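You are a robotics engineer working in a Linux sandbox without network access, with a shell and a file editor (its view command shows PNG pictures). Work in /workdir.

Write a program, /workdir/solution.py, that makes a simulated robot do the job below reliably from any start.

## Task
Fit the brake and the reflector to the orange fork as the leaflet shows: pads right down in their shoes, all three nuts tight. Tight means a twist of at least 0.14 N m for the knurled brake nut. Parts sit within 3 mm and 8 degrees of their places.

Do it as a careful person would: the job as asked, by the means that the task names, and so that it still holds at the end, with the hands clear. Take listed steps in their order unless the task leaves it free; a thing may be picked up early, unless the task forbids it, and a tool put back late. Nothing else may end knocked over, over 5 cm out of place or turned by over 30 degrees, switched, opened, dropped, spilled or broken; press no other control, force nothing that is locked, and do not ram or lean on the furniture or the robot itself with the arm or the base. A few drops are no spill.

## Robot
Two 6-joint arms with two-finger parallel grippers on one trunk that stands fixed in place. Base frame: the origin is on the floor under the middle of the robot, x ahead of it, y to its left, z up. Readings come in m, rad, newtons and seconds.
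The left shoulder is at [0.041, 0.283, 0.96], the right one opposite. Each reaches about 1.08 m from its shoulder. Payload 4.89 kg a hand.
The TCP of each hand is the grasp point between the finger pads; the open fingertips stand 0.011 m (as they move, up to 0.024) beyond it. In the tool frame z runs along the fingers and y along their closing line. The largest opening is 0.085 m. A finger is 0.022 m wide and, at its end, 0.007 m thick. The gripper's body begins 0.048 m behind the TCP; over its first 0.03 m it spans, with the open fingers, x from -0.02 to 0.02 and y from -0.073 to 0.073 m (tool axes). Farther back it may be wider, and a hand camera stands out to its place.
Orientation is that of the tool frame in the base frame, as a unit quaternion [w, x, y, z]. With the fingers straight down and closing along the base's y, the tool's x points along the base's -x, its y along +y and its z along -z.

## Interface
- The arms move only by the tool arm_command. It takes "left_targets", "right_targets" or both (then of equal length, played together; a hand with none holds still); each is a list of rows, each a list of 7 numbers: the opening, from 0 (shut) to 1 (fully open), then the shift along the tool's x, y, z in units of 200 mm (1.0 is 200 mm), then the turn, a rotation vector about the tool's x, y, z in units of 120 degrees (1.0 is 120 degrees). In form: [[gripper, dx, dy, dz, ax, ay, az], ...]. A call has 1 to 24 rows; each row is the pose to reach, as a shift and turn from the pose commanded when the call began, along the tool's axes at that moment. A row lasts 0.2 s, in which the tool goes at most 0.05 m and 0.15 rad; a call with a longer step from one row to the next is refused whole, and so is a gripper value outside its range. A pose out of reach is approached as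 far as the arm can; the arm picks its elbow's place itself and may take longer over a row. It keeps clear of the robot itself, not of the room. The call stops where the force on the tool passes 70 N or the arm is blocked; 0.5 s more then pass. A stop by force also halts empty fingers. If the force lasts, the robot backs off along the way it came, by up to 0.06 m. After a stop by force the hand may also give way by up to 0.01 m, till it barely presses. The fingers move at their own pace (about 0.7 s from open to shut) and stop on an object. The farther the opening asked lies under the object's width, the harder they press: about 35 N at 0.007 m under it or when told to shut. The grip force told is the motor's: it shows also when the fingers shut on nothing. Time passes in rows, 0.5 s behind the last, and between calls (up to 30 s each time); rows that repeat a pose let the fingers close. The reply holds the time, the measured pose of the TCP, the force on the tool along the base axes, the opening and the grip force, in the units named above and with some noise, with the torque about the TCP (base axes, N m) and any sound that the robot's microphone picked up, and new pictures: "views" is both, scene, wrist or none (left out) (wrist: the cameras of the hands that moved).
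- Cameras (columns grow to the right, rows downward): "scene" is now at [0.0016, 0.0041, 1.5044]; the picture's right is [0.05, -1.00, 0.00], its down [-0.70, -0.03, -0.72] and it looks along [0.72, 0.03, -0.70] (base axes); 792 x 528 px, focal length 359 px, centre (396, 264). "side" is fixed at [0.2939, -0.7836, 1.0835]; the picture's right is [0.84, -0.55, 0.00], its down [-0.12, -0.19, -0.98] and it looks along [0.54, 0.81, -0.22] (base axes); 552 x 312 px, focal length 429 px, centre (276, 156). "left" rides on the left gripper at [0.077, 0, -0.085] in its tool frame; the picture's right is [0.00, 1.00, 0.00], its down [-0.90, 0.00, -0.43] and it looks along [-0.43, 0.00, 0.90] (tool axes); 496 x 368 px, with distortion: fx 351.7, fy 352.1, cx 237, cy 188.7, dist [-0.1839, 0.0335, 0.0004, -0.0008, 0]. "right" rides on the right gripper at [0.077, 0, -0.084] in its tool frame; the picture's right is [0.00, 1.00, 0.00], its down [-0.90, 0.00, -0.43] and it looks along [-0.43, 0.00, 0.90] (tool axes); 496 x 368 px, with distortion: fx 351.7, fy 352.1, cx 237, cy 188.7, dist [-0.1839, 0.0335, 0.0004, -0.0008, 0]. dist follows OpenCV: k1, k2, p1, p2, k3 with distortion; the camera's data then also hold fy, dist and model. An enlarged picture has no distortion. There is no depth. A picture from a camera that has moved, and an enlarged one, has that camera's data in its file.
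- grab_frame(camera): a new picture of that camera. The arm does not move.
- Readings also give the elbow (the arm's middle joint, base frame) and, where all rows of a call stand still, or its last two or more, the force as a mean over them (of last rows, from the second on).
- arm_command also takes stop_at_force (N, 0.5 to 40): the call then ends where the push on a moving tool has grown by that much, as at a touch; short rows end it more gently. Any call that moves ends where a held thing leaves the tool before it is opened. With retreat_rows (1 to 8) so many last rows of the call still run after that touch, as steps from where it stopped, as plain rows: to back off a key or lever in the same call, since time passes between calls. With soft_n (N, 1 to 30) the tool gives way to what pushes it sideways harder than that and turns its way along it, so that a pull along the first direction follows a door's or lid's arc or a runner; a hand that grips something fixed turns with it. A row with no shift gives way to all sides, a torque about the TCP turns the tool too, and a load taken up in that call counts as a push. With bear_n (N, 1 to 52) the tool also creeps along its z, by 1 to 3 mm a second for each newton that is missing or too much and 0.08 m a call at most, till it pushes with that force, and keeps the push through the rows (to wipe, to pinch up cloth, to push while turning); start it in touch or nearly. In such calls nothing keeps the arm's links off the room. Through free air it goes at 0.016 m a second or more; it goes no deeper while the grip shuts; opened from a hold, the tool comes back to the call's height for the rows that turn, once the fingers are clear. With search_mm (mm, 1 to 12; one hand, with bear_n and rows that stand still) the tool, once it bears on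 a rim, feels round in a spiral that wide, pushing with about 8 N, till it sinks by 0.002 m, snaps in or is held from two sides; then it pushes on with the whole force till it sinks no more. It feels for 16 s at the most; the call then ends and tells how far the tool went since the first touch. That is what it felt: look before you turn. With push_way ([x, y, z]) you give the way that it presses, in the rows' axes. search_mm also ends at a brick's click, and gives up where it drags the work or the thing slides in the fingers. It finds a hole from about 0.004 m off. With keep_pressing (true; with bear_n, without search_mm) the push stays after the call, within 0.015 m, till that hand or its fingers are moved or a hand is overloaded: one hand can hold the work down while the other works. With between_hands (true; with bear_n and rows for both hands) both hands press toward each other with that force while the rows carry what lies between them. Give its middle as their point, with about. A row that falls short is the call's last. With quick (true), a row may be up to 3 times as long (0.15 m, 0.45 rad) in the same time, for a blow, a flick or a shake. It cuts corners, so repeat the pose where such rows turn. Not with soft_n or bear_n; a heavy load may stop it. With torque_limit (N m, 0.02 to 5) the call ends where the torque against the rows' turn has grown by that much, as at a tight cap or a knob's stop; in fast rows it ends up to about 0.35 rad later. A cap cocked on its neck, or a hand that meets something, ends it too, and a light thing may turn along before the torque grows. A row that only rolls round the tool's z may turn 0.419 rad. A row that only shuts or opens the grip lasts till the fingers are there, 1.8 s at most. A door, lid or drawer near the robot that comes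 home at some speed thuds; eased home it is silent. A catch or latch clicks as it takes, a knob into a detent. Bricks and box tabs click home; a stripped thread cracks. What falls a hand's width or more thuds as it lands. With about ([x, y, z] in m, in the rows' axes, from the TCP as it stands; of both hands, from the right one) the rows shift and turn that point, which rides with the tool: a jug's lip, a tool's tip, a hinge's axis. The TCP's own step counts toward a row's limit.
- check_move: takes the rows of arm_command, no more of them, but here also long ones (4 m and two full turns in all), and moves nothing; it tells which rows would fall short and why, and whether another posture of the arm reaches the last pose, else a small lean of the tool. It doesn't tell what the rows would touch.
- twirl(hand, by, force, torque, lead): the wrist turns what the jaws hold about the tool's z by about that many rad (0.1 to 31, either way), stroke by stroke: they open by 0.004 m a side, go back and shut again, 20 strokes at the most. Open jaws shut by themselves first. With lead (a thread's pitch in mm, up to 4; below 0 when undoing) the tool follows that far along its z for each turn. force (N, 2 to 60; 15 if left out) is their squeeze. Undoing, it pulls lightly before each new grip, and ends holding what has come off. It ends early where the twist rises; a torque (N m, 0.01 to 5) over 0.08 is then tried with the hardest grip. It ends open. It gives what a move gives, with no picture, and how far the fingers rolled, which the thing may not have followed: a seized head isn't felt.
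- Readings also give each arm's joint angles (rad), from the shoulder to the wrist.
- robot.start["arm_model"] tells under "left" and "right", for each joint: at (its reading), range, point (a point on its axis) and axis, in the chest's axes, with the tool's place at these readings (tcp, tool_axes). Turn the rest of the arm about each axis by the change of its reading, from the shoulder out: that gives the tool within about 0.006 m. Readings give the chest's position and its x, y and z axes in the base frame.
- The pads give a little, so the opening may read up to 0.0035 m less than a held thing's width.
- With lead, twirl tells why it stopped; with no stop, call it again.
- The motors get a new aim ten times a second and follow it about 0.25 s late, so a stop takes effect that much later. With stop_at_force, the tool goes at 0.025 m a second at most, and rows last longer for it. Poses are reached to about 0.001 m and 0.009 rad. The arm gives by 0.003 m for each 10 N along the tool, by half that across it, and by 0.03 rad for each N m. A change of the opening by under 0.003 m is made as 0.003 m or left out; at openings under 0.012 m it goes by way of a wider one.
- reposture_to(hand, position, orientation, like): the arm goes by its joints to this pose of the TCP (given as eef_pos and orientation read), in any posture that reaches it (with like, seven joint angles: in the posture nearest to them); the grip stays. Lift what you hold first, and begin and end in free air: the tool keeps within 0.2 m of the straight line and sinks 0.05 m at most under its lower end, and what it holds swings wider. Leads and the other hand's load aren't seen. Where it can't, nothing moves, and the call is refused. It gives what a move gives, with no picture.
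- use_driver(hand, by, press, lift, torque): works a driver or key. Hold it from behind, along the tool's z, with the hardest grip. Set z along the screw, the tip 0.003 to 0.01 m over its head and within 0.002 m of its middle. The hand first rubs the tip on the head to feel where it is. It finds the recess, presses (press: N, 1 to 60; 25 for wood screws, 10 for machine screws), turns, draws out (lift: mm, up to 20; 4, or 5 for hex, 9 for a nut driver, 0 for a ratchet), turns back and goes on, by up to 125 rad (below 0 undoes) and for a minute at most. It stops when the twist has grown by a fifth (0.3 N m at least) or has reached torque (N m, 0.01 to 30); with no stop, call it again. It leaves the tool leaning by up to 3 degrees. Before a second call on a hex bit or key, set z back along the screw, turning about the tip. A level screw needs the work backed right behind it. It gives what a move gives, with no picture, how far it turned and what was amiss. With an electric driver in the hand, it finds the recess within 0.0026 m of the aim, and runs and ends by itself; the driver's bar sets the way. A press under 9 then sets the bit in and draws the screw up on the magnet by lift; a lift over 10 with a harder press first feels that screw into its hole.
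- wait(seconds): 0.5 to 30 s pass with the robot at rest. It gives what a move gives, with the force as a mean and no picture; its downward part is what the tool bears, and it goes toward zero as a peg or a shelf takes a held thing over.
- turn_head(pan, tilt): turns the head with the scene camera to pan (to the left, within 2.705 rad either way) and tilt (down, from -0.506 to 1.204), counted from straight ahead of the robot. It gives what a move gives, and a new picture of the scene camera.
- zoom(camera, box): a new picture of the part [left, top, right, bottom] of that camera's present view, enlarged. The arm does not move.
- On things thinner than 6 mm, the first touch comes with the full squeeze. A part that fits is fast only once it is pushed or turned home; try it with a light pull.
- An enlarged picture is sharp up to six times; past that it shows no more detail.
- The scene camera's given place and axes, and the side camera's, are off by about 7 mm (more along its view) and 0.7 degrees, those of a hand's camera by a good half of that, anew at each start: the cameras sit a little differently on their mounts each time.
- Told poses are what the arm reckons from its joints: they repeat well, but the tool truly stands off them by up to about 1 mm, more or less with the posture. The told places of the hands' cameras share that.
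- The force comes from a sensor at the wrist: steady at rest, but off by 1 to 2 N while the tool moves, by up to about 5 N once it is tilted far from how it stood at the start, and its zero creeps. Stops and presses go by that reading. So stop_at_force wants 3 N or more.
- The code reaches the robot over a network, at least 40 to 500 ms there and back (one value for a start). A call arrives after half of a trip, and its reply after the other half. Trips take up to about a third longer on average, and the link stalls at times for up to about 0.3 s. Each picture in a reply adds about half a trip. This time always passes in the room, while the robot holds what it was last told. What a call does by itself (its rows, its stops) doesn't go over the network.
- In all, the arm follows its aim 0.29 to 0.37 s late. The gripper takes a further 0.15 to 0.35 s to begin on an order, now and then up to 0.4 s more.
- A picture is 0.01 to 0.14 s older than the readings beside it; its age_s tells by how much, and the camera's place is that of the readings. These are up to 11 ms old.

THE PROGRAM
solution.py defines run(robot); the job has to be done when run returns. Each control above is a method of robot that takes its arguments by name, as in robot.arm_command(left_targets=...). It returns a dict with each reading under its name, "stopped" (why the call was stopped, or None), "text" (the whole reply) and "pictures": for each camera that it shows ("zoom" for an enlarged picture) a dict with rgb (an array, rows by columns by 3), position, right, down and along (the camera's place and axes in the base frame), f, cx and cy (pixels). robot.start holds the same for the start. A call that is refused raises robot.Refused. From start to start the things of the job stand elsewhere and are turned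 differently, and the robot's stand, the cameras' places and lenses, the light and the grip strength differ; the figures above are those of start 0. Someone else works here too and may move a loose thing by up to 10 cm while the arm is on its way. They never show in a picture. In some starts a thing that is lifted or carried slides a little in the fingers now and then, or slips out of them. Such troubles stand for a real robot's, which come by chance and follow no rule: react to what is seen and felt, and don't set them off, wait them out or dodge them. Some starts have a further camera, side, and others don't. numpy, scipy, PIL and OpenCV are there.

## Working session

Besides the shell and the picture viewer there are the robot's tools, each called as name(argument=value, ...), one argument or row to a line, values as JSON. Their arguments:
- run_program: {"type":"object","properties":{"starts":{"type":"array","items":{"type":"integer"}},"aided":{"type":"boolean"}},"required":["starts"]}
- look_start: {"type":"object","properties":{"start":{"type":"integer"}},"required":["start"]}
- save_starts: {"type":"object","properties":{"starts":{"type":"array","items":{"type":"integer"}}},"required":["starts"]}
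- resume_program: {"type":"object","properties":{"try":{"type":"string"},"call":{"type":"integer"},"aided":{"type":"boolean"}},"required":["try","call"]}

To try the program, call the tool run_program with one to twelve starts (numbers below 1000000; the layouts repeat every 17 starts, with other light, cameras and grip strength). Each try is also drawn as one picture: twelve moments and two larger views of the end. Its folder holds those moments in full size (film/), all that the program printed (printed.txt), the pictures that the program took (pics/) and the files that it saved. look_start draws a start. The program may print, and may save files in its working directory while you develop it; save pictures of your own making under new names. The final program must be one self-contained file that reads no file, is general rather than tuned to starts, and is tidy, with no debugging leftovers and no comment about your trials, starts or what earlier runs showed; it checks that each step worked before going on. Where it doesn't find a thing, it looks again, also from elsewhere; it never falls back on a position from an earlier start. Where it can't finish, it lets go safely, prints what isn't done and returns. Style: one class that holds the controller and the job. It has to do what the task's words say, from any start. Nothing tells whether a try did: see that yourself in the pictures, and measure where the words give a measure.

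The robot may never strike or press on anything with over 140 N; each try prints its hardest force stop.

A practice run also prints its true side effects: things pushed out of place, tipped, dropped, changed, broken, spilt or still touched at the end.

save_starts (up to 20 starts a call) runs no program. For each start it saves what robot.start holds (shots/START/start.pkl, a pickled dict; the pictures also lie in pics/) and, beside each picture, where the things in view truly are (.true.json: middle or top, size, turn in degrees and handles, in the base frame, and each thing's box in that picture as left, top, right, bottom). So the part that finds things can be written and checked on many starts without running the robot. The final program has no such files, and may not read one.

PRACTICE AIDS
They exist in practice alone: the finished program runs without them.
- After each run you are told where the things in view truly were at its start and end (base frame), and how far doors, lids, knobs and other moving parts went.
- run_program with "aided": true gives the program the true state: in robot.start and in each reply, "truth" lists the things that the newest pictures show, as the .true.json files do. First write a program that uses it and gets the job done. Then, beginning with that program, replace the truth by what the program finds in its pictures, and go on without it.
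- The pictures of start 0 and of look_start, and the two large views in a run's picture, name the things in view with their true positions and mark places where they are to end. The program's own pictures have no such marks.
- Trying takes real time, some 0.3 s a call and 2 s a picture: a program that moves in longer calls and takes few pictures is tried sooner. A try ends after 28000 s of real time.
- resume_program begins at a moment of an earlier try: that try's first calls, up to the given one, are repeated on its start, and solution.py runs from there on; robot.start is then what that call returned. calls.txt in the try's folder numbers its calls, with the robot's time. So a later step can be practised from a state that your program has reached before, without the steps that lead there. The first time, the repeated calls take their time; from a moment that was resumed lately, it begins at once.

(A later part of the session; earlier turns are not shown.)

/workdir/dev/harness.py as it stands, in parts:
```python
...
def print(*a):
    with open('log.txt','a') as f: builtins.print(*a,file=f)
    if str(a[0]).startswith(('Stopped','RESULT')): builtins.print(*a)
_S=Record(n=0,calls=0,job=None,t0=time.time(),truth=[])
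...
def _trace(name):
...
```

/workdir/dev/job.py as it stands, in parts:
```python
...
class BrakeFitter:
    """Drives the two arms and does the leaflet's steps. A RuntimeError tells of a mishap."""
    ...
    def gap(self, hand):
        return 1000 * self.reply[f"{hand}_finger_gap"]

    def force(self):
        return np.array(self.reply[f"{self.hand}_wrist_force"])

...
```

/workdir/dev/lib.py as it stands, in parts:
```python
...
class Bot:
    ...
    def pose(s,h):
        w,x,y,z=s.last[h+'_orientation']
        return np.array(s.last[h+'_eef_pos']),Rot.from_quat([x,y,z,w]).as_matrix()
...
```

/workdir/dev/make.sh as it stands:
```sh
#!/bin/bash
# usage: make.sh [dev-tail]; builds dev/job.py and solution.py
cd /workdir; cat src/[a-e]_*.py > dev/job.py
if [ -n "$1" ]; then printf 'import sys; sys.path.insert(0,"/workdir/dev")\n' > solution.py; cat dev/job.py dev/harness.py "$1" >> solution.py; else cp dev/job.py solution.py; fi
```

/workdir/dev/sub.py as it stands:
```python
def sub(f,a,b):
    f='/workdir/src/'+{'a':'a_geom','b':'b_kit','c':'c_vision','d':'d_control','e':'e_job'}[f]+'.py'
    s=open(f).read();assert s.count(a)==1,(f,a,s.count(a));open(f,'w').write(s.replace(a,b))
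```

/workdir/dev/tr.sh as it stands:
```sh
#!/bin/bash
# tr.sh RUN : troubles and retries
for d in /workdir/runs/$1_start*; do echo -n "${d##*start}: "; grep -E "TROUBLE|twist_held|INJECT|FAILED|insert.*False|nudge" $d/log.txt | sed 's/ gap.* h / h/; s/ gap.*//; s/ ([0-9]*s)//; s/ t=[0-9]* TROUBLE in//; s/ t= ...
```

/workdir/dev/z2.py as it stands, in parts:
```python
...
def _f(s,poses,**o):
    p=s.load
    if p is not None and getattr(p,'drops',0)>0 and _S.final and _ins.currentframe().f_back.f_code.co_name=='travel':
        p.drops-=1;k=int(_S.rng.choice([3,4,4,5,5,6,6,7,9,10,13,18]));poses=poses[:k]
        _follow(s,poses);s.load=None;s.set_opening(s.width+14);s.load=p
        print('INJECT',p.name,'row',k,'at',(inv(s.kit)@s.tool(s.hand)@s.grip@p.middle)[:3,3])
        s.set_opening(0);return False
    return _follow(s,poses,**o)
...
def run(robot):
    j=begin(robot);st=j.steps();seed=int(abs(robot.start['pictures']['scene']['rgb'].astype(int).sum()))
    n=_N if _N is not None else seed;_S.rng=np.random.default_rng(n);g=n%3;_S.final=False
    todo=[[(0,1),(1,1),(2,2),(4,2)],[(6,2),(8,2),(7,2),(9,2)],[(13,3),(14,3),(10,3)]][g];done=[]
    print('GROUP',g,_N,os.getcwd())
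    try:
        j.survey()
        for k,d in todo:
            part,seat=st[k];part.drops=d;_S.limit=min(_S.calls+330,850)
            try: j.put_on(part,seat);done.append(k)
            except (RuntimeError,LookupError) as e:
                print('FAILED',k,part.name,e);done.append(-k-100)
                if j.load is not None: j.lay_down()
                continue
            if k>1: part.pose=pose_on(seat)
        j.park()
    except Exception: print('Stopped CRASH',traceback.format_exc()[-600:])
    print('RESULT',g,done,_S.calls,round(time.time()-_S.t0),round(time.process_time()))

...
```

```bash
cd /workdir && ls -lt --time-style=+%d_%H:%M dev/[wxy]*.py | head -5; cat dev/w1.py; for r in 030 031 032; do ls -d runs/${r}_*; grep -hv "  fit\|STOP\|spot\|confirm" runs/${r}_*/log.txt | grep -i "trial\|TRY\|RES" | head -30 | cut -c1-170; done
```

```text
-rw-r--r-- 1 agent agent 2665 04_01:53 dev/w1.py
-rw-r--r-- 1 agent agent 3322 03_15:58 dev/y6.py
-rw-r--r-- 1 agent agent 2597 03_08:26 dev/y5.py
-rw-r--r-- 1 agent agent  295 03_07:50 dev/y4.py
-rw-r--r-- 1 agent agent 1512 03_07:38 dev/y3.py
def washer(j):
    r=j.robot.grab_frame(camera=j.hand)
    T=[t for t in _things(r) if 'washer' in t['name'] and not(abs(t['centre'][0]-.977)<.005 and t['centre'][2]>.81)]
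    return (carry(inv(j.kit),1000*np.array([T[0]['centre']]))[0],T[0].get('yaw')) if T else (None,None)
def trial(j,w,lean,d,sink,opening=0,az=0,drag=None,pre=24):
    j.opening[j.hand]=70
    j.inspect(w.pose[:3,3],50,1,220);t0=washer(j);w.pose=shift(*t0[0]-[0,0,1])
    views=j.inspect(w.pose[:3,3],30,2,170)
    w.pose=shift(*j.measure_part(w,views,w.pose,2,1,0)[0][:3,3])
    L=leaning(lean*DEG,az*DEG);way=np.array([np.cos(az*DEG),np.sin(az*DEG),0]);corner=shift(11,0,-finger_tip(18))
    tool=shift(*(j.kit@w.pose)[:3,3]+d*way)@L@corner
    j.travel(shift(z=40)@tool);v=j.look((j.kit@w.pose)[:3,3],20);w.pose=j.measure_part(w,[v],w.pose,.6,.1,0)[0];P=(j.kit@w.pose)[:3,3]
    tool=shift(*P+d*way)@L@corner
    j.set_opening(pre if drag is None else 0)
    j.settle(shift(z=8)@tool,inv(tool)@j.kit@w.pose,0,.4);idle=j.force()
    j.move(shift(z=-12)@j.aim[j.hand],1,stop_at_force=3)
    def st(): c=(j.tool(j.hand)@inv(corner))[:3,3]-P;return f'[d {c@way:.1f} z {c[2]:.1f} F {(j.force()-idle)[2]:.0f}]'
    a=st()
    if sink: j.move(shift(z=-sink)@j.aim[j.hand])
    b=st()
    if drag is not None:
        drag=(drag-w.pose[:3,3])*[1,1,0];print('RESULT drag',drag,b)
        j.move(shift(*(j.kit[:3,:3]@drag))@j.aim[j.hand],10);w.pose=shift(*drag)@w.pose;j.move(shift(z=40)@j.aim[j.hand]);return True
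    try: j.play([(j.aim[j.hand],opening)])
    except RuntimeError as e: pass
    c=st();g=[j.gap(j.hand)];here=j.aim[j.hand]
    try:
        if g[-1]>10:
            j.move(shift(z=15)@here,5);g.append(j.gap(j.hand))
            j.move(shift(-60,0,100)@here);j.move(shift(z=10)@here);g.append(j.gap(j.hand));t1=washer(j);j.move(shift(z=3)@here,3)
        else: t1=washer(j)
    except RuntimeError as e: t1=washer(j);g.append(-1)
    print(f'RESULT lean {lean} d {d} sink {sink} op {opening}: {a}{b}{c} gaps',np.round(g,1),t1[0] if t1[0] is None else np.round(t1[0]-t0[0]),t0[1],t1[1])
    try: j.set_opening(26)
    except RuntimeError: j.set_opening(26)
    j.move(shift(z=40)@j.aim[j.hand]);return True
def run(robot):
    j=begin(robot,'028_start179/state292.pkl');j.hand='left';j.take_bearings(0);j.opening['left']=85
    w=j.washers[1];j.washers[0].pose=FAR@shift(z=16);p=washer(j)[0];w.pose=shift(*p[:2],p[2]-1)
    for g in ((-130,-92),(-225,-95),(-225,-135)): trial(j,w,30,-6,4,drag=np.array([*g,0.]))
    for a in TRIALS:
        if not trial(j,w,*a): break
TRIALS=[(l,d,1.5) for l in (45,60) for d in (-1,0,1,2)]+[(0,-11,1.5),(20,-1,1.5),(20,1,1.5),(32,0,1.5),(32,1,1.5)]
runs/030_start179
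RESULT [-35.74 -83.68   0.05]
RESULT    1 1.1 0.0 [0.6 2.8 8.4]
RESULT    2 1.1 0.0 [1.  2.7 6.5]
RESULT    3 1.1 0.0 [1.9 0.9 5. ]
RESULT    5 1.2 0.0 [0.6 1.5 2.1]
RESULT lean 0 ac 0 press 6 op 0 d 0 {}: roll 0.1 z -0.5 -0.6 1.1 F 0.7 7.1 9.0 gaps [ 0. -1.] 1.3 [-36. -84.   0.] [ 1. -0. -0.] 180
RESULT lean 20 ac 11 press 6 op 0 d -2 {}: roll -0.1 z -0.4 -0.5 1.0 F -0.2 5.7 6.5 gaps [ 0. -1.] 12.5 [-35. -84.   0.] [1. 1. 0.] 180
RESULT lean 30 ac 11 press 6 op 0 d 0 {}: roll -0.1 z -0.5 -0.7 1.0 F 1.0 6.0 7.7 gaps [ 0. -1.] 12.2 [-34. -83.   0.] [0. 0. 0.] 180
RESULT lean 30 ac 11 press 6 op 0 d -1.5 {}: roll -0.1 z -0.6 -0.7 0.6 F 0.7 5.1 6.8 gaps [ 0. -1.] 12.1 [-34. -83.   0.] [ 1. -0. -0.] 180
RESULT lean 45 ac 11 press 6 op 0 d 0 {}: roll -0.2 z -0.7 -0.6 1.0 F 1.6 4.2 6.5 gaps [ 0. -1.] 12.3 [-30. -83.   0.] [-0. -2. -0.] 180
RESULT lean 45 ac 11 press 6 op 0 d 1 {}: roll 0.2 z -0.6 -0.5 -0.8 F 0.5 3.9 4.0 gaps [0. 0.] 18.1 [-30. -85.   0.] [-0. -7. -0.] 180
RESULT lean 45 ac 11 press 6 op 0 d -1 {}: roll 0.0 z -0.6 -0.5 -0.5 F 1.0 6.1 5.9 gaps [17.6 17.6 17.6] 21.8 [-30. -92.   0.] [ 1. -0. 12.] 180
RESULT lean 52 ac 11 press 6 op 0 d 1 {}: roll 0.1 z -0.7 -0.9 -0.8 F 0.3 4.1 3.8 gaps [ 0. -1.] 12.7 [-30. -91.   0.] [ -5. -22.  -0.] 180
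RESULT lean 52 ac 11 press 6 op 0 d 2 {}: roll -0.2 z 12.7 8.5 7.5 F -6.0 -4.0 -7.5 gaps [0. 0.] 17.9 [ -35. -113.    0.] [0. 0. 0.] 180
runs/031_start179
runs/032_start179
RESULT drag [-94.45  -7.4    0.  ] [d -5.5 z 2.3 F 6]
RESULT drag [-106.01   -4.76    0.  ] [d -5.6 z 2.7 F 7]
RESULT drag [-28.92 -42.58   0.  ] [d -5.9 z 2.5 F 7]
RESULT lean 45 d -1 sink 1.5 op 0: [d -0.7 z 0.2 F 1][d -0.7 z 0.3 F 4][d -0.5 z 0.2 F 3] gaps [0.] [ 0. 10.  0.] 113.0 117.0
RESULT lean 45 d 0 sink 1.5 op 0: [d -0.0 z 0.1 F 1][d -0.1 z -0.0 F 4][d -0.4 z 0.0 F 4] gaps [0.] [ 1. 17.  0.] 117.0 163.0
RESULT lean 45 d 1 sink 1.5 op 0: [d 0.7 z 0.9 F 1][d 0.7 z 0.9 F 4][d 0.8 z 1.0 F 4] gaps [17.2 17.2 17.2] [ 2. -0.  8.] 163.0 163.0
RESULT lean 45 d 2 sink 1.5 op 0: [d 2.2 z 0.9 F 1][d 2.1 z 0.8 F 4][d 2.2 z 1.0 F 4] gaps [17.2 17.2 17.2] [ 0. -0.  8.] 163.0 164.0
RESULT lean 60 d -1 sink 1.5 op 0: [d -1.9 z 0.8 F 0][d -2.0 z 0.9 F 5][d -2.2 z 0.5 F 4] gaps [0.] [1. 7. 0.] 164.0 167.0
RESULT lean 60 d 0 sink 1.5 op 0: [d -1.0 z 3.6 F 0][d -1.1 z 3.2 F 1][d -1.1 z 3.1 F 0] gaps [0.] [0. 0. 0.] 167.0 167.0
RESULT lean 60 d 1 sink 1.5 op 0: [d 0.2 z 7.7 F 0][d 0.3 z 6.9 F 2][d 0.1 z 5.9 F -1] gaps [0.] [0. 0. 0.] 167.0 167.0
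RESULT lean 60 d 2 sink 1.5 op 0: [d 1.4 z 7.5 F -2][d 1.4 z 7.2 F 0][d 1.7 z 6.0 F -2] gaps [0.] [0. 1. 0.] 167.0 167.0
RESULT lean 0 d -11 sink 1.5 op 0: [d -11.9 z 7.8 F -5][d -11.7 z 7.8 F -1][d -11.5 z 6.6 F -3] gaps [0.] [0. 1. 0.] 167.0 167.0
RESULT lean 20 d -1 sink 1.5 op 0: [d -1.2 z 2.4 F -1][d -1.1 z 2.5 F 4][d -1.1 z 2.5 F 4] gaps [0.] [3. 1. 0.] 167.0 167.0
RESULT lean 20 d 1 sink 1.5 op 0: [d 1.3 z 3.1 F 1][d 1.4 z 3.1 F 3][d 1.2 z 2.5 F 3] gaps [0.] [ 1. -0. -0.] 168.0 168.0
RESULT lean 32 d 0 sink 1.5 op 0: [d -0.1 z 0.7 F 1][d -0.1 z 0.7 F 4][d -0.1 z 0.9 F 4] gaps [17.2 17.2 17.2] [ 0. -0.  8.] 168.0 168.0
RESULT lean 32 d 1 sink 1.5 op 0: [d 1.1 z 0.9 F 1][d 1.1 z 0.9 F 5][d 0.8 z 1.1 F 4] gaps [17.2 17.2 17.2] [ 0. -0.  8.] 167.0 167.0
```

```bash
cd /workdir/dev && cat > e8.py <<'E'
from sub import sub
sub('e','''        except (RuntimeError, LookupError, self.robot.Refused) as trouble:
''','''        except Exception as trouble:
''')
E
python e8.py && python - <<'E'
s=open('/workdir/dev/z2.py').read()
s=s.replace("[3,4,4,5,5,6,6,7,9,10,13,18]","[3,4,4,5,5,6,6,7,8,9,10,13]")
s=s.replace("def run(robot):","""_so=BrakeFitter.set_opening
def _o(s,opening):
    f=_ins.currentframe().f_back
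    if opening==0 and f.f_code.co_name=='take' and f.f_locals['part'].name=='washer' and f.f_locals['part'].pose[2,3]<9 and _S.rng.random()<.6:
        _so(s,14.5);print('GENTLE',s.gap(s.hand),s.force())
    _so(s,opening)
BrakeFitter.set_opening=_o
_trace('lift')
def run(robot):""")
s=s.replace("min(_S.calls+330,850)","min(_S.calls+330,950)")
open('/workdir/dev/z3.py','w').write(s)
E
./make.sh dev/z3.py; awk 'length>120{print FILENAME":"FNR": "length}' ../src/*.py | tr '\n' ' '
```

```text
../src/b_kit.py:93: 123 ../src/c_vision.py:93: 124 ../src/c_vision.py:212: 121 ../src/c_vision.py:267: 123 ../src/d_control.py:22: 121 ../src/d_control.py:101: 121 ../src/d_control.py:158: 121 ../src/e_job.py:47: 123 ../src/e_job.py:124: 129 ../src/e_job.py:144: 124 ../src/e_job.py:219: 126 ../src/e_job.py:220: 126 ../src/e_job.py:280: 122 ../src/e_job.py:384: 122 ../src/e_job.py:398: 121 ../src/e_job.py:463: 121 ../src/e_job.py:675: 126 
```

run_program(
  starts=[420,421,422,423,424,425,426,427,428,429,430,431],
  aided=true,
)

```text
start 420: the program ran to its end; ended at 1346 s after 670 calls; force stops 0; side effects: none; picture: runs/036_start420/film.png
truly, at the start (base frame, m): cradle brake arm middle [0.785, 0.35, 0.764], turned 91.0 degrees; clamp brake arm middle [0.803, -0.301, 0.772], turned -128.0 degrees; brake pad middle [0.76, 0.18, 0.769], turned -90.0 degrees; boss washer middle [0.75, 0.08, 0.752], turned -90.0 degrees; booster sleeve middle [0.805, 0.08, 0.757], turned -90.0 degrees; brake pad middle [0.76, 0.135, 0.769], turned -90.0 degrees; boss washer middle [0.75, 0.032, 0.752], turned -90.0 degrees; booster sleeve middle [0.805, 0.032, 0.757], turned -90.0 degrees; brake booster middle [0.935, 0.359, 0.753], turned -90.0 degrees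; white reflector middle [0.935, -0.343, 0.754], turned -90.0 degrees; knurled brake nut middle [0.775, -0.035, 0.756], turned -90.0 degrees; knurled brake nut middle [0.775, -0.085, 0.756], turned -90.0 degrees; knurled brake nut middle [0.775, -0.135, 0.756], turned -90.0 degrees
truly, at the end (base frame, m): cradle brake arm middle [0.897, -0.033, 0.794], turned -89.0 degrees; clamp brake arm middle [0.975, -0.03, 0.796], turned -88.0 degrees; brake pad middle [0.955, -0.016, 0.802], turned -88.0 degrees; boss washer middle [0.75, 0.08, 0.752], turned -90.0 degrees; booster sleeve middle [0.805, 0.08, 0.757], turned -93.0 degrees; brake pad middle [0.918, -0.015, 0.802], turned -90.0 degrees; boss washer middle [0.75, 0.032, 0.752], turned -90.0 degrees; booster sleeve middle [0.805, 0.032, 0.757], turned -90.0 degrees; brake booster middle [0.935, 0.359, 0.753], turned -90.0 degrees; white reflector middle [0.935, -0.343, 0.754], turned -90.0 degrees; knurled brake nut middle [0.775, -0.035, 0.756], turned -90.0 degrees; knurled brake nut middle [0.775, -0.085, 0.756], turned -90.0 degrees; knurled brake nut middle [0.775, -0.135, 0.756], turned -90.0 degrees
RESULT 0 [0, 1, 2, 4] 670 2019 221

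start 421: the program ran to its end; ended at 2530 s after 1130 calls; force stops 1, the hardest at 70 N; side effects: none; picture: runs/036_start421/film.png
truly, at the start (base frame, m): cradle brake arm middle [0.725, 0.383, 0.743], turned 39.0 degrees; clamp brake arm middle [0.677, -0.261, 0.745], turned 145.0 degrees; brake pad middle [0.71, 0.23, 0.769], turned -90.0 degrees; boss washer middle [0.7, 0.13, 0.752], turned -90.0 degrees; booster sleeve middle [0.755, 0.13, 0.757], turned -90.0 degrees; brake pad middle [0.71, 0.185, 0.769], turned -90.0 degrees; boss washer middle [0.7, 0.082, 0.752], turned -90.0 degrees; booster sleeve middle [0.755, 0.082, 0.757], turned -90.0 degrees; brake booster middle [0.885, 0.409, 0.753], turned -90.0 degrees; white reflector middle [0.885, -0.293, 0.754], turned -90.0 degrees; knurled brake nut middle [0.725, 0.015, 0.756], turned -90.0 degrees; knurled brake nut middle [0.725, -0.035, 0.756], turned -90.0 degrees; knurled brake nut middle [0.725, -0.085, 0.756], turned -90.0 degrees
truly, at the end (base frame, m): cradle brake arm middle [0.725, 0.383, 0.743], turned 39.0 degrees; clamp brake arm middle [0.677, -0.261, 0.745], turned 145.0 degrees; brake pad middle [0.71, 0.23, 0.769], turned -90.0 degrees; boss washer middle [0.678, 0.103, 0.74], turned -85.0 degrees; booster sleeve middle [0.927, 0.065, 0.827], turned 167.0 degrees; brake pad middle [0.71, 0.185, 0.769], turned -90.0 degrees; boss washer middle [0.843, 0.065, 0.822], turned 131.0 degrees; booster sleeve middle [0.916, 0.026, 0.752], turned -131.0 degrees; brake booster middle [0.885, 0.409, 0.753], turned -90.0 degrees; white reflector middle [0.885, -0.292, 0.754], turned -90.0 degrees; knurled brake nut middle [0.725, 0.015, 0.756], turned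 -90.0 degrees; knurled brake nut middle [0.725, -0.035, 0.756], turned -90.0 degrees; knurled brake nut middle [0.725, -0.085, 0.756], turned -90.0 degrees
RESULT 1 [-106, 8, 7, -109] 1130 3480 552

start 422: the program ran to its end; ended at 1683 s after 838 calls; force stops 0; side effects: none; picture: runs/036_start422/film.png
truly, at the start (base frame, m): cradle brake arm middle [0.74, 0.346, 0.769], turned 45.0 degrees; clamp brake arm middle [0.716, -0.28, 0.757], turned 12.0 degrees; brake pad middle [0.71, 0.23, 0.769], turned -90.0 degrees; boss washer middle [0.7, 0.13, 0.752], turned -90.0 degrees; booster sleeve middle [0.755, 0.13, 0.757], turned -90.0 degrees; brake pad middle [0.71, 0.185, 0.769], turned -90.0 degrees; boss washer middle [0.7, 0.082, 0.752], turned -90.0 degrees; booster sleeve middle [0.755, 0.082, 0.757], turned -90.0 degrees; brake booster middle [0.885, 0.409, 0.753], turned -90.0 degrees; white reflector middle [0.885, -0.293, 0.754], turned -90.0 degrees; knurled brake nut middle [0.725, 0.015, 0.756], turned -90.0 degrees; knurled brake nut middle [0.725, -0.035, 0.756], turned -90.0 degrees; knurled brake nut middle [0.725, -0.085, 0.756], turned -90.0 degrees; brake board middle [0.81, 0.065, 0.759], turned -90.0 degrees; fork jig middle [0.885, 0.062, 0.793], turned -90.0 degrees
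truly, at the end (base frame, m): cradle brake arm middle [0.739, 0.346, 0.769], turned 46.0 degrees; clamp brake arm middle [0.716, -0.28, 0.757], turned 12.0 degrees; brake pad middle [0.71, 0.23, 0.769], turned -90.0 degrees; boss washer middle [0.7, 0.13, 0.752], turned -90.0 degrees; booster sleeve middle [0.755, 0.13, 0.757], turned -90.0 degrees; brake pad middle [0.71, 0.185, 0.769], turned -90.0 degrees; boss washer middle [0.7, 0.082, 0.752], turned -90.0 degrees; booster sleeve middle [0.755, 0.082, 0.757], turned -90.0 degrees; brake booster middle [0.885, 0.024, 0.831], turned -90.0 degrees; white reflector middle [0.885, -0.097, 0.812], turned -90.0 degrees; knurled brake nut middle [0.725, 0.015, 0.756], turned -90.0 degrees; knurled brake nut middle [0.725, -0.035, 0.756], turned -90.0 degrees; knurled brake nut middle [0.885, -0.069, 0.821], turned 57.0 degrees
RESULT 2 [13, 14, -110] 838 2421 266

start 423: the program ran to its end; ended at 2650 s after 1275 calls; force stops 0; side effects: none; picture: runs/036_start423/film.png
truly, at the start (base frame, m): cradle brake arm middle [0.734, 0.479, 0.743], turned 132.0 degrees; clamp brake arm middle [0.713, -0.181, 0.74], turned 81.0 degrees; brake pad middle [0.76, 0.28, 0.769], turned -90.0 degrees; boss washer middle [0.75, 0.18, 0.752], turned -90.0 degrees; booster sleeve middle [0.805, 0.18, 0.757], turned -90.0 degrees; brake pad middle [0.76, 0.235, 0.769], turned -90.0 degrees; boss washer middle [0.75, 0.132, 0.752], turned -90.0 degrees; booster sleeve middle [0.805, 0.132, 0.757], turned -90.0 degrees; brake booster middle [0.935, 0.459, 0.753], turned -90.0 degrees; white reflector middle [0.935, -0.243, 0.754], turned -90.0 degrees; knurled brake nut middle [0.775, 0.065,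 0.756], turned -90.0 degrees; knurled brake nut middle [0.775, 0.015, 0.756], turned -90.0 degrees; knurled brake nut middle [0.775, -0.035, 0.756], turned -90.0 degrees
truly, at the end (base frame, m): cradle brake arm middle [0.897, 0.067, 0.794], turned -90.0 degrees; clamp brake arm middle [0.975, 0.07, 0.796], turned -88.0 degrees; brake pad middle [0.954, 0.084, 0.802], turned 92.0 degrees; boss washer middle [0.75, 0.18, 0.752], turned -90.0 degrees; booster sleeve middle [0.805, 0.18, 0.757], turned -90.0 degrees; brake pad middle [0.928, 0.161, 0.75], turned -179.0 degrees; boss washer middle [0.75, 0.132, 0.752], turned -90.0 degrees; booster sleeve middle [0.805, 0.132, 0.757], turned -90.0 degrees; brake booster middle [0.935, 0.459, 0.753], turned -90.0 degrees; white reflector middle [0.935, -0.243, 0.754], turned -90.0 degrees; knurled brake nut middle [0.775, 0.065, 0.756], turned -90.0 degrees; knurled brake nut middle [0.775, 0.015, 0.756], turned -90.0 degrees; knurled brake nut middle [0.775, -0.035, 0.756], turned -90.0 degrees
RESULT 0 [0, 1, 2, -104] 1275 3567 666

start 424: the program ran to its end; ended at 1982 s after 968 calls; force stops 0; side effects: none; picture: runs/036_start424/film.png
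truly, at the start (base frame, m): cradle brake arm middle [0.755, 0.436, 0.743], turned 68.0 degrees; clamp brake arm middle [0.791, -0.239, 0.742], turned 124.0 degrees; brake pad middle [0.76, 0.33, 0.769], turned -90.0 degrees; boss washer middle [0.75, 0.23, 0.752], turned -90.0 degrees; booster sleeve middle [0.805, 0.23, 0.757], turned -90.0 degrees; brake pad middle [0.76, 0.285, 0.769], turned -90.0 degrees; boss washer middle [0.75, 0.182, 0.752], turned -90.0 degrees; booster sleeve middle [0.805, 0.182, 0.757], turned -90.0 degrees; brake booster middle [0.935, 0.509, 0.753], turned -90.0 degrees; white reflector middle [0.935, -0.193, 0.754], turned -90.0 degrees; knurled brake nut middle [0.775, 0.115, 0.756], turned -90.0 degrees; knurled brake nut middle [0.775, 0.065, 0.756], turned -90.0 degrees; knurled brake nut middle [0.775, 0.015, 0.756], turned -90.0 degrees
truly, at the end (base frame, m): cradle brake arm middle [0.755, 0.436, 0.743], turned 68.0 degrees; clamp brake arm middle [0.791, -0.239, 0.742], turned 125.0 degrees; brake pad middle [0.76, 0.33, 0.769], turned -90.0 degrees; boss washer middle [0.977, 0.164, 0.822], turned 33.0 degrees; booster sleeve middle [0.948, 0.132, 0.752], turned -89.0 degrees; brake pad middle [0.76, 0.285, 0.769], turned -90.0 degrees; boss washer middle [0.779, 0.163, 0.74], turned -140.0 degrees; booster sleeve middle [0.805, 0.182, 0.757], turned -90.0 degrees; brake booster middle [0.935, 0.509, 0.753], turned -90.0 degrees; white reflector middle [0.935, -0.193, 0.754], turned -90.0 degrees; knurled brake nut middle [0.775, 0.115, 0.756], turned -90.0 degrees; knurled brake nut middle [0.775, 0.065, 0.756], turned -90.0 degrees; knurled brake nut middle [0.775, 0.015, 0.756], turned -90.0 degrees
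RESULT 1 [-106, -108, -107, -109] 968 2743 473

start 425: the program ran to its end; ended at 1530 s after 754 calls; force stops 0; side effects: none; picture: runs/036_start425/film.png
truly, at the start (base frame, m): cradle brake arm middle [0.73, 0.344, 0.743], turned 16.0 degrees; clamp brake arm middle [0.689, -0.215, 0.745], turned -92.0 degrees; brake pad middle [0.71, 0.13, 0.769], turned -90.0 degrees; boss washer middle [0.7, 0.03, 0.752], turned -90.0 degrees; booster sleeve middle [0.755, 0.03, 0.757], turned -90.0 degrees; brake pad middle [0.71, 0.085, 0.769], turned -90.0 degrees; boss washer middle [0.7, -0.018, 0.752], turned -90.0 degrees; booster sleeve middle [0.755, -0.018, 0.757], turned -90.0 degrees; brake booster middle [0.885, 0.309, 0.753], turned -90.0 degrees; white reflector middle [0.885, -0.393, 0.754], turned -90.0 degrees; knurled brake nut middle [0.725, -0.085, 0.756], turned -90.0 degrees; knurled brake nut middle [0.725, -0.135, 0.756], turned -90.0 degrees; knurled brake nut middle [0.725, -0.185, 0.756], turned -83.0 degrees
truly, at the end (base frame, m): cradle brake arm middle [0.73, 0.344, 0.743], turned 16.0 degrees; clamp brake arm middle [0.689, -0.215, 0.745], turned -92.0 degrees; brake pad middle [0.71, 0.13, 0.769], turned -90.0 degrees; boss washer middle [0.7, 0.03, 0.752], turned -90.0 degrees; booster sleeve middle [0.755, 0.03, 0.757], turned -90.0 degrees; brake pad middle [0.71, 0.085, 0.769], turned -90.0 degrees; boss washer middle [0.7, -0.018, 0.752], turned -90.0 degrees; booster sleeve middle [0.755, -0.018, 0.757], turned -90.0 degrees; brake booster middle [0.885, -0.076, 0.831], turned -90.0 degrees; white reflector middle [0.885, -0.197, 0.812], turned -90.0 degrees; knurled brake nut middle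 [0.725, -0.085, 0.756], turned -90.0 degrees; knurled brake nut middle [0.725, -0.135, 0.756], turned -90.0 degrees; knurled brake nut middle [0.885, -0.169, 0.821], turned 116.0 degrees
RESULT 2 [13, 14, -110] 754 2178 256

start 426: the program ran to its end; ended at 1332 s after 671 calls; force stops 0; side effects: none; picture: runs/036_start426/film.png
truly, at the start (base frame, m): cradle brake arm middle [0.704, 0.345, 0.743], turned 90.0 degrees; clamp brake arm middle [0.773, -0.31, 0.745], turned 65.0 degrees; brake pad middle [0.71, 0.23, 0.769], turned -90.0 degrees; boss washer middle [0.7, 0.13, 0.752], turned -90.0 degrees; booster sleeve middle [0.755, 0.13, 0.757], turned -90.0 degrees; brake pad middle [0.71, 0.185, 0.769], turned -90.0 degrees; boss washer middle [0.7, 0.082, 0.752], turned -90.0 degrees; booster sleeve middle [0.755, 0.082, 0.757], turned -90.0 degrees; brake booster middle [0.885, 0.409, 0.753], turned -90.0 degrees; white reflector middle [0.885, -0.293, 0.754], turned -90.0 degrees; knurled brake nut middle [0.725, 0.015, 0.756], turned -90.0 degrees; knurled brake nut middle [0.725, -0.035, 0.756], turned -90.0 degrees; knurled brake nut middle [0.725, -0.085, 0.756], turned -90.0 degrees; brake board middle [0.81, 0.065, 0.759], turned -90.0 degrees; fork jig middle [0.885, 0.062, 0.793], turned -90.0 degrees
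truly, at the end (base frame, m): cradle brake arm middle [0.846, 0.017, 0.794], turned -91.0 degrees; clamp brake arm middle [0.925, 0.02, 0.796], turned -88.0 degrees; brake pad middle [0.904, 0.034, 0.802], turned -88.0 degrees; boss washer middle [0.7, 0.13, 0.752], turned -90.0 degrees; booster sleeve middle [0.755, 0.129, 0.757], turned -90.0 degrees; brake pad middle [0.866, 0.035, 0.802], turned -90.0 degrees; boss washer middle [0.7, 0.082, 0.752], turned -90.0 degrees; booster sleeve middle [0.755, 0.082, 0.757], turned -90.0 degrees; brake booster middle [0.885, 0.409, 0.753], turned -90.0 degrees; white reflector middle [0.885, -0.293, 0.754], turned -90.0 degrees; knurled brake nut middle [0.725, 0.015, 0.756], turned -90.0 degrees; knurled brake nut middle [0.725, -0.035, 0.756], turned -90.0 degrees; knurled brake nut middle [0.725, -0.085, 0.756], turned -90.0 degrees
RESULT 0 [0, 1, 2, 4] 671 1907 192

start 427: the program ran to its end; ended at 1601 s after 731 calls; force stops 0; side effects: none; picture: runs/036_start427/film.png
truly, at the start (base frame, m): cradle brake arm middle [0.792, 0.508, 0.743], turned 44.0 degrees; clamp brake arm middle [0.712, -0.169, 0.742], turned 48.0 degrees; brake pad middle [0.76, 0.28, 0.769], turned -90.0 degrees; boss washer middle [0.75, 0.18, 0.752], turned -90.0 degrees; booster sleeve middle [0.805, 0.18, 0.757], turned -90.0 degrees; brake pad middle [0.76, 0.235, 0.769], turned -90.0 degrees; boss washer middle [0.75, 0.132, 0.752], turned -90.0 degrees; booster sleeve middle [0.805, 0.132, 0.757], turned -90.0 degrees; brake booster middle [0.935, 0.459, 0.753], turned -90.0 degrees; white reflector middle [0.935, -0.243, 0.754], turned -90.0 degrees; knurled brake nut middle [0.775, 0.065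, 0.756], turned -90.0 degrees; knurled brake nut middle [0.775, 0.015, 0.756], turned -90.0 degrees; knurled brake nut middle [0.775, -0.035, 0.756], turned -90.0 degrees
truly, at the end (base frame, m): cradle brake arm middle [0.792, 0.508, 0.743], turned 44.0 degrees; clamp brake arm middle [0.712, -0.169, 0.741], turned 49.0 degrees; brake pad middle [0.76, 0.28, 0.769], turned -90.0 degrees; boss washer middle [0.977, 0.115, 0.822], turned 117.0 degrees; booster sleeve middle [0.977, 0.115, 0.829], turned 164.0 degrees; brake pad middle [0.76, 0.235, 0.769], turned -90.0 degrees; boss washer middle [0.893, 0.114, 0.822], turned 170.0 degrees; booster sleeve middle [0.893, 0.115, 0.829], turned -10.0 degrees; brake booster middle [0.935, 0.459, 0.753], turned -90.0 degrees; white reflector middle [0.935, -0.243, 0.754], turned -90.0 degrees; knurled brake nut middle [0.775, 0.065, 0.756], turned -90.0 degrees; knurled brake nut middle [0.775, 0.015, 0.756], turned -90.0 degrees; knurled brake nut middle [0.775, -0.035, 0.756], turned -90.0 degrees
RESULT 1 [6, 8, 7, 9] 731 2229 279

start 428: the program ran to its end; ended at 2001 s after 976 calls; force stops 0; side effects: none; picture: runs/036_start428/film.png
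truly, at the start (base frame, m): cradle brake arm middle [0.804, 0.413, 0.743], turned 159.0 degrees; clamp brake arm middle [0.715, -0.052, 0.741], turned -99.0 degrees; brake pad middle [0.76, 0.23, 0.769], turned -90.0 degrees; boss washer middle [0.75, 0.13, 0.752], turned -90.0 degrees; booster sleeve middle [0.805, 0.13, 0.757], turned -90.0 degrees; brake pad middle [0.76, 0.185, 0.769], turned -90.0 degrees; boss washer middle [0.75, 0.082, 0.752], turned -90.0 degrees; booster sleeve middle [0.805, 0.082, 0.757], turned -90.0 degrees; brake booster middle [0.935, 0.409, 0.753], turned -90.0 degrees; white reflector middle [0.935, -0.293, 0.754], turned -90.0 degrees; knurled brake nut middle [0.775, 0.015, 0.756], turned -90.0 degrees; knurled brake nut middle [0.775, -0.035, 0.756], turned -90.0 degrees; knurled brake nut middle [0.775, -0.085, 0.756], turned -90.0 degrees
truly, at the end (base frame, m): cradle brake arm middle [0.804, 0.413, 0.743], turned 159.0 degrees; clamp brake arm middle [0.715, -0.052, 0.741], turned -99.0 degrees; brake pad middle [0.76, 0.23, 0.769], turned -90.0 degrees; boss washer middle [0.75, 0.13, 0.752], turned -90.0 degrees; booster sleeve middle [0.805, 0.13, 0.757], turned -90.0 degrees; brake pad middle [0.76, 0.185, 0.769], turned -90.0 degrees; boss washer middle [0.75, 0.082, 0.752], turned -90.0 degrees; booster sleeve middle [0.805, 0.082, 0.757], turned -90.0 degrees; brake booster middle [0.897, 0.046, 0.783], turned -67.0 degrees; white reflector middle [0.719, -0.189, 0.744], turned 0.0 degrees; knurled brake nut middle [0.775, 0.015, 0.756], turned -90.0 degrees; knurled brake nut middle [0.775, -0.035, 0.756], turned -90.0 degrees; knurled brake nut middle [0.975, -0.127, 0.751], turned -87.0 degrees
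RESULT 2 [-113, -114, -110] 976 2703 463

start 429: the program ran to its end; ended at 1363 s after 651 calls; force stops 0; side effects: none; picture: runs/036_start429/film.png
truly, at the start (base frame, m): cradle brake arm middle [0.727, 0.475, 0.741], turned -132.0 degrees; clamp brake arm middle [0.805, -0.233, 0.745], turned 22.0 degrees; brake pad middle [0.76, 0.28, 0.769], turned -90.0 degrees; boss washer middle [0.75, 0.18, 0.752], turned -90.0 degrees; booster sleeve middle [0.805, 0.18, 0.757], turned -90.0 degrees; brake pad middle [0.76, 0.235, 0.769], turned -90.0 degrees; boss washer middle [0.75, 0.132, 0.752], turned -90.0 degrees; booster sleeve middle [0.805, 0.132, 0.757], turned -90.0 degrees; brake booster middle [0.935, 0.459, 0.753], turned -90.0 degrees; white reflector middle [0.935, -0.243, 0.754], turned -90.0 degrees; knurled brake nut middle [0.775, 0.065, 0.756], turned -90.0 degrees; knurled brake nut middle [0.775, 0.015, 0.756], turned -90.0 degrees; knurled brake nut middle [0.775, -0.035, 0.756], turned -90.0 degrees
truly, at the end (base frame, m): cradle brake arm middle [0.898, 0.067, 0.794], turned -89.0 degrees; clamp brake arm middle [0.975, 0.07, 0.796], turned -87.0 degrees; brake pad middle [0.955, 0.084, 0.802], turned 92.0 degrees; boss washer middle [0.75, 0.18, 0.752], turned -90.0 degrees; booster sleeve middle [0.805, 0.18, 0.757], turned -90.0 degrees; brake pad middle [0.918, 0.086, 0.802], turned 91.0 degrees; boss washer middle [0.75, 0.132, 0.752], turned -90.0 degrees; booster sleeve middle [0.805, 0.132, 0.757], turned -90.0 degrees; brake booster middle [0.935, 0.459, 0.753], turned -90.0 degrees; white reflector middle [0.935, -0.243, 0.754], turned -90.0 degrees; knurled brake nut middle [0.775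, 0.065, 0.756], turned -90.0 degrees; knurled brake nut middle [0.775, 0.015, 0.756], turned -90.0 degrees; knurled brake nut middle [0.775, -0.035, 0.756], turned -90.0 degrees
RESULT 0 [0, 1, 2, 4] 651 1995 200

start 430: the program ran to its end; ended at 2343 s after 962 calls; force stops 0; side effects: none; picture: runs/036_start430/film.png
truly, at the start (base frame, m): cradle brake arm middle [0.76, 0.319, 0.743], turned 78.0 degrees; clamp brake arm middle [0.861, -0.406, 0.738], turned 100.0 degrees; brake pad middle [0.76, 0.18, 0.769], turned -90.0 degrees; boss washer middle [0.75, 0.08, 0.752], turned -90.0 degrees; booster sleeve middle [0.805, 0.08, 0.757], turned -90.0 degrees; brake pad middle [0.76, 0.135, 0.769], turned -90.0 degrees; boss washer middle [0.75, 0.032, 0.752], turned -90.0 degrees; booster sleeve middle [0.805, 0.032, 0.757], turned -90.0 degrees; brake booster middle [0.935, 0.359, 0.753], turned -90.0 degrees; white reflector middle [0.935, -0.343, 0.754], turned -90.0 degrees; knurled brake nut middle [0.775, -0.035, 0.756], turned -90.0 degrees; knurled brake nut middle [0.775, -0.085, 0.756], turned -90.0 degrees; knurled brake nut middle [0.775, -0.135, 0.756], turned -90.0 degrees; brake board middle [0.86, 0.015, 0.759], turned -90.0 degrees
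truly, at the end (base frame, m): cradle brake arm middle [0.76, 0.319, 0.743], turned 78.0 degrees; clamp brake arm middle [0.861, -0.407, 0.738], turned 100.0 degrees; brake pad middle [0.76, 0.18, 0.769], turned -90.0 degrees; boss washer middle [0.977, 0.014, 0.822], turned 150.0 degrees; booster sleeve middle [0.89, 0.028, 0.811], turned 9.0 degrees; brake pad middle [0.76, 0.134, 0.769], turned -88.0 degrees; boss washer middle [0.783, 0.02, 0.74], turned -134.0 degrees; booster sleeve middle [0.805, 0.032, 0.757], turned -90.0 degrees; brake booster middle [0.935, 0.359, 0.753], turned -90.0 degrees; white reflector middle [0.935, -0.343, 0.754], turned -90.0 degrees; knurled brake nut middle [0.775, -0.035, 0.756], turned -90.0 degrees; knurled brake nut middle [0.775, -0.085, 0.756], turned -90.0 degrees; knurled brake nut middle [0.775, -0.135, 0.756], turned -90.0 degrees
RESULT 1 [6, -108, -107, -109] 962 3110 541

start 431: the program ran to its end; ended at 1805 s after 928 calls; force stops 0; side effects: none; picture: runs/036_start431/film.png
truly, at the start (base frame, m): cradle brake arm middle [0.797, 0.383, 0.767], turned -147.0 degrees; clamp brake arm middle [0.81, -0.311, 0.745], turned 36.0 degrees; brake pad middle [0.76, 0.23, 0.769], turned -90.0 degrees; boss washer middle [0.75, 0.13, 0.752], turned -90.0 degrees; booster sleeve middle [0.805, 0.13, 0.757], turned -90.0 degrees; brake pad middle [0.76, 0.185, 0.769], turned -90.0 degrees; boss washer middle [0.75, 0.082, 0.752], turned -90.0 degrees; booster sleeve middle [0.805, 0.082, 0.757], turned -90.0 degrees; brake booster middle [0.935, 0.409, 0.753], turned -90.0 degrees; white reflector middle [0.935, -0.293, 0.754], turned -90.0 degrees; knurled brake nut middle [0.775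, 0.015, 0.756], turned -90.0 degrees; knurled brake nut middle [0.775, -0.035, 0.756], turned -90.0 degrees; knurled brake nut middle [0.775, -0.085, 0.756], turned -90.0 degrees
truly, at the end (base frame, m): cradle brake arm middle [0.798, 0.389, 0.758], turned 176.0 degrees; clamp brake arm middle [0.81, -0.311, 0.745], turned 36.0 degrees; brake pad middle [0.76, 0.23, 0.769], turned -90.0 degrees; boss washer middle [0.75, 0.13, 0.752], turned -90.0 degrees; booster sleeve middle [0.805, 0.13, 0.757], turned -90.0 degrees; brake pad middle [0.76, 0.185, 0.769], turned -90.0 degrees; boss washer middle [0.75, 0.082, 0.752], turned -90.0 degrees; booster sleeve middle [0.805, 0.082, 0.757], turned -90.0 degrees; brake booster middle [0.935, 0.024, 0.831], turned -90.0 degrees; white reflector middle [0.935, -0.097, 0.812], turned -91.0 degrees; knurled brake nut middle [0.775, 0.015, 0.756], turned -90.0 degrees; knurled brake nut middle [0.775, -0.035, 0.756], turned -90.0 degrees; knurled brake nut middle [0.935, -0.069, 0.821], turned 175.0 degrees
RESULT 2 [-113, 14, -110] 928 2565 383
```

```bash
cd /workdir; W=1500 dev/tr.sh 036 | sed 's/ line_up [a-z ]* lost/ L/g; s/INJECT/INJ/g; s/ row [0-9]* at//g; s/; the commanded pose is now the measured one//g; s/[0-9]* put_on: dev limit | //g; s/stopped in row . (.\{4,5\} hand) held thing left the tool/left/g'
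```

```text
420: INJ clamp arm [207 -45 151] | 65 L | INJ cradle arm [-253 -152 107] | 137 L | 195 check_seat cradle arm lost | INJ pad [-156 -171 149] | 297 L | 331 take fingers met something beside the pad | INJ pad [-85 -63 148 ] | 355 L | INJ pad [ 62 -62 124] | 501 L | INJ pad [ -64 -126 85] | 573 L | 
421: INJ washer [ -61 -179 139] | 67 L | 110 slide washer lost | INJ washer [ -57 -141 133 ] | 154 L | 189 take: left | 204 take washer lost | 238 take: left | 261 slide washer lost | FAILED 6 washer dev limit | 399 slide sleeve lost | 430 take fingers met something beside the sleeve | INJ sleeve [ 145 -147 143] | 540 L | INJ sleeve [ 87 -87 125] | 581 L | INJ washer [ -10 -165 44] | 676 L | 712 take: left | 753 take fingers met something beside the washer | 769 take washer lost | INJ washer [ -3 -143 48] | 814 L | 851 take: stopped in row 1 (left hand) force on the tool passed its limit at 70 N (the readings are from after the stop) | INJ sleeve [ 51 -41 127] | 912 L | 1119 take fingers met something beside the sleeve | FAILED 9 sleeve dev limit | 
422: INJ reflector [283 17 90] | 64 L | INJ reflector [247 24 94] | 101 L | INJ reflector [ 213 -186 101] | 209 L | INJ nut [ 148 -135 51] | 347 L | INJ nut [ 151 -115 33] | 386 L | INJ nut [146 -95 43] | 424 L | INJ booster [-199 -1 135 ] | 505 L | INJ booster [-140 3 124] | 541 L | INJ booster [-111 -5 120] | 579 L | 636 bear_down booster lost | 673 L | 778 check_seat booster lost | FAILED 10 booster dev limit | 
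423: INJ clamp arm [ 261 -200 100] | 66 L | INJ cradle arm [-176 -102 160] | 173 L | INJ pad [-127 -152 135] | 241 L | 329 miss h18.3 | INJ pad [-129 -151 134] | 363 L | INJ pad [-11 -48 149] | 517 L | 793 slide pad lost | 1266 take fingers met something beside the pad | FAILED 4 pad dev limit | 
424: INJ washer [ -58 -174 139] | 70 L | 110 take: left | 125 take washer lost | INJ washer [ -54 -135 48] | 168 L | 209 take: left | 225 take washer lost | 260 slide washer lost | FAILED 6 washer dev limit | INJ sleeve [ 44 13 128] | 406 L | 909 search sleeve is nowhere to be seen and gripped | FAILED 8 sleeve the sleeve is nowhere to be seen and gripped | INJ washer [ 1 -154 57 ] | 923 L | 959 slide washer lost | FAILED 7 washer dev limit | FAILED 9 sleeve dev limit | 
425: INJ reflector [313 11 89] | 64 L | INJ reflector [284 6 108 ] | 102 L | INJ reflector [ 297 -190 102] | 201 L | INJ nut [ 153 -149 44] | 278 L | INJ nut [167 -85 108] | 318 L | INJ nut [174 -50 96] | 356 L | INJ booster [-165 -4 134] | 429 L | INJ booster [ -3 -20 124] | 468 L | INJ booster [ 44 -5 146] | 508 L | 586 miss h-4.3 | 601 miss h-4.2 | 623 check_seat booster lost | 685 L | 735 miss h-4.3 | FAILED 10 booster dev limit | 
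426: INJ clamp arm [ 372 -125 107] | 65 L | 164 take fingers met something beside the cradle arm | INJ cradle arm [-219 -181 156] | 188 L | INJ pad [ -93 -132 135] | 261 L | INJ pad [-147 -164 135] | 358 L | INJ pad [ -76 -124 149 ] | 503 L | INJ pad [-159 -168 150] | 576 L | 
427: INJ washer [ -36 -131 139] | 65 L | INJ washer [ -8 -83 133] | 106 L | 146 take: left | 162 take washer lost | 199 lift washer lost | 274 take fingers met something beside the washer | 302 lift washer lost | INJ sleeve [ -47 -106 129] | 372 L | INJ sleeve [-37 -91 127] | 412 L | INJ washer [ 8 -128 65] | 486 L | INJ washer [ -1 -103 46] | 527 L | INJ sleeve [ 33 -64 101] | 594 L | 
428: INJ reflector [283 16 89] | 64 L | 136 miss h-4.9 | 147 miss h-5.0 | 157 miss h-4.7 | 167 miss h-4.8 | 191 miss h-5.2 | 238 miss h-4.8 | 268 take fingers met something beside the reflector | 305 miss h-4.5 | 315 miss h-4.8 | 329 miss h-4.5 | 351 miss h-4.9 | 364 miss h-4.7 | FAILED 13 reflector dev limit | INJ nut [ 154 -132 97] | 407 L | INJ nut [ 149 -114 94 ] | 446 L | INJ nut [185 17 97] | 484 L | 905 take nut lost | FAILED 14 nut dev limit | INJ booster [-135 0 135] | 927 L | INJ booster [ 24 -16 124] | 965 L | FAILED 10 booster dev limit | 
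429: INJ clamp arm [ 328 -141 105] | 64 L | INJ cradle arm [-311 -186 167] | 138 L | INJ pad [ -93 -132 135] | 213 L | INJ pad [-156 -169 135 ] | 323 L | INJ pad [-12 -49 150] | 435 L | 468 take fingers met something beside the pad | INJ pad [-37 -69 149] | 556 L | 
430: INJ washer [ -50 -158 140 ] | 66 L | 147 slide washer lost | 218 take fingers met something beside the washer | 244 slide washer lost | 286 take: left | INJ sleeve [ -49 -107 130] | 350 L | INJ sleeve [-13 -44 127 ] | 388 L | 464 take fingers met something beside the sleeve | FAILED 8 sleeve dev limit | INJ washer [ -4 -156 51] | 953 L | FAILED 7 washer dev limit | FAILED 9 sleeve dev limit | 
431: INJ reflector [222 28 97] | 65 L | INJ reflector [ 251 -191 94] | 173 L | INJ reflector [ 250 -144 79 ] | 212 L | 245 take fingers met something beside the reflector | FAILED 13 reflector dev limit | INJ nut [ 152 -129 54] | 406 L | INJ nut [ 207 -183 113] | 475 L | INJ nut [ 204 -142 109] | 512 L | INJ booster [-233 3 135] | 589 L | 802 slide booster lost | 837 L | FAILED 10 booster dev limit | 
```

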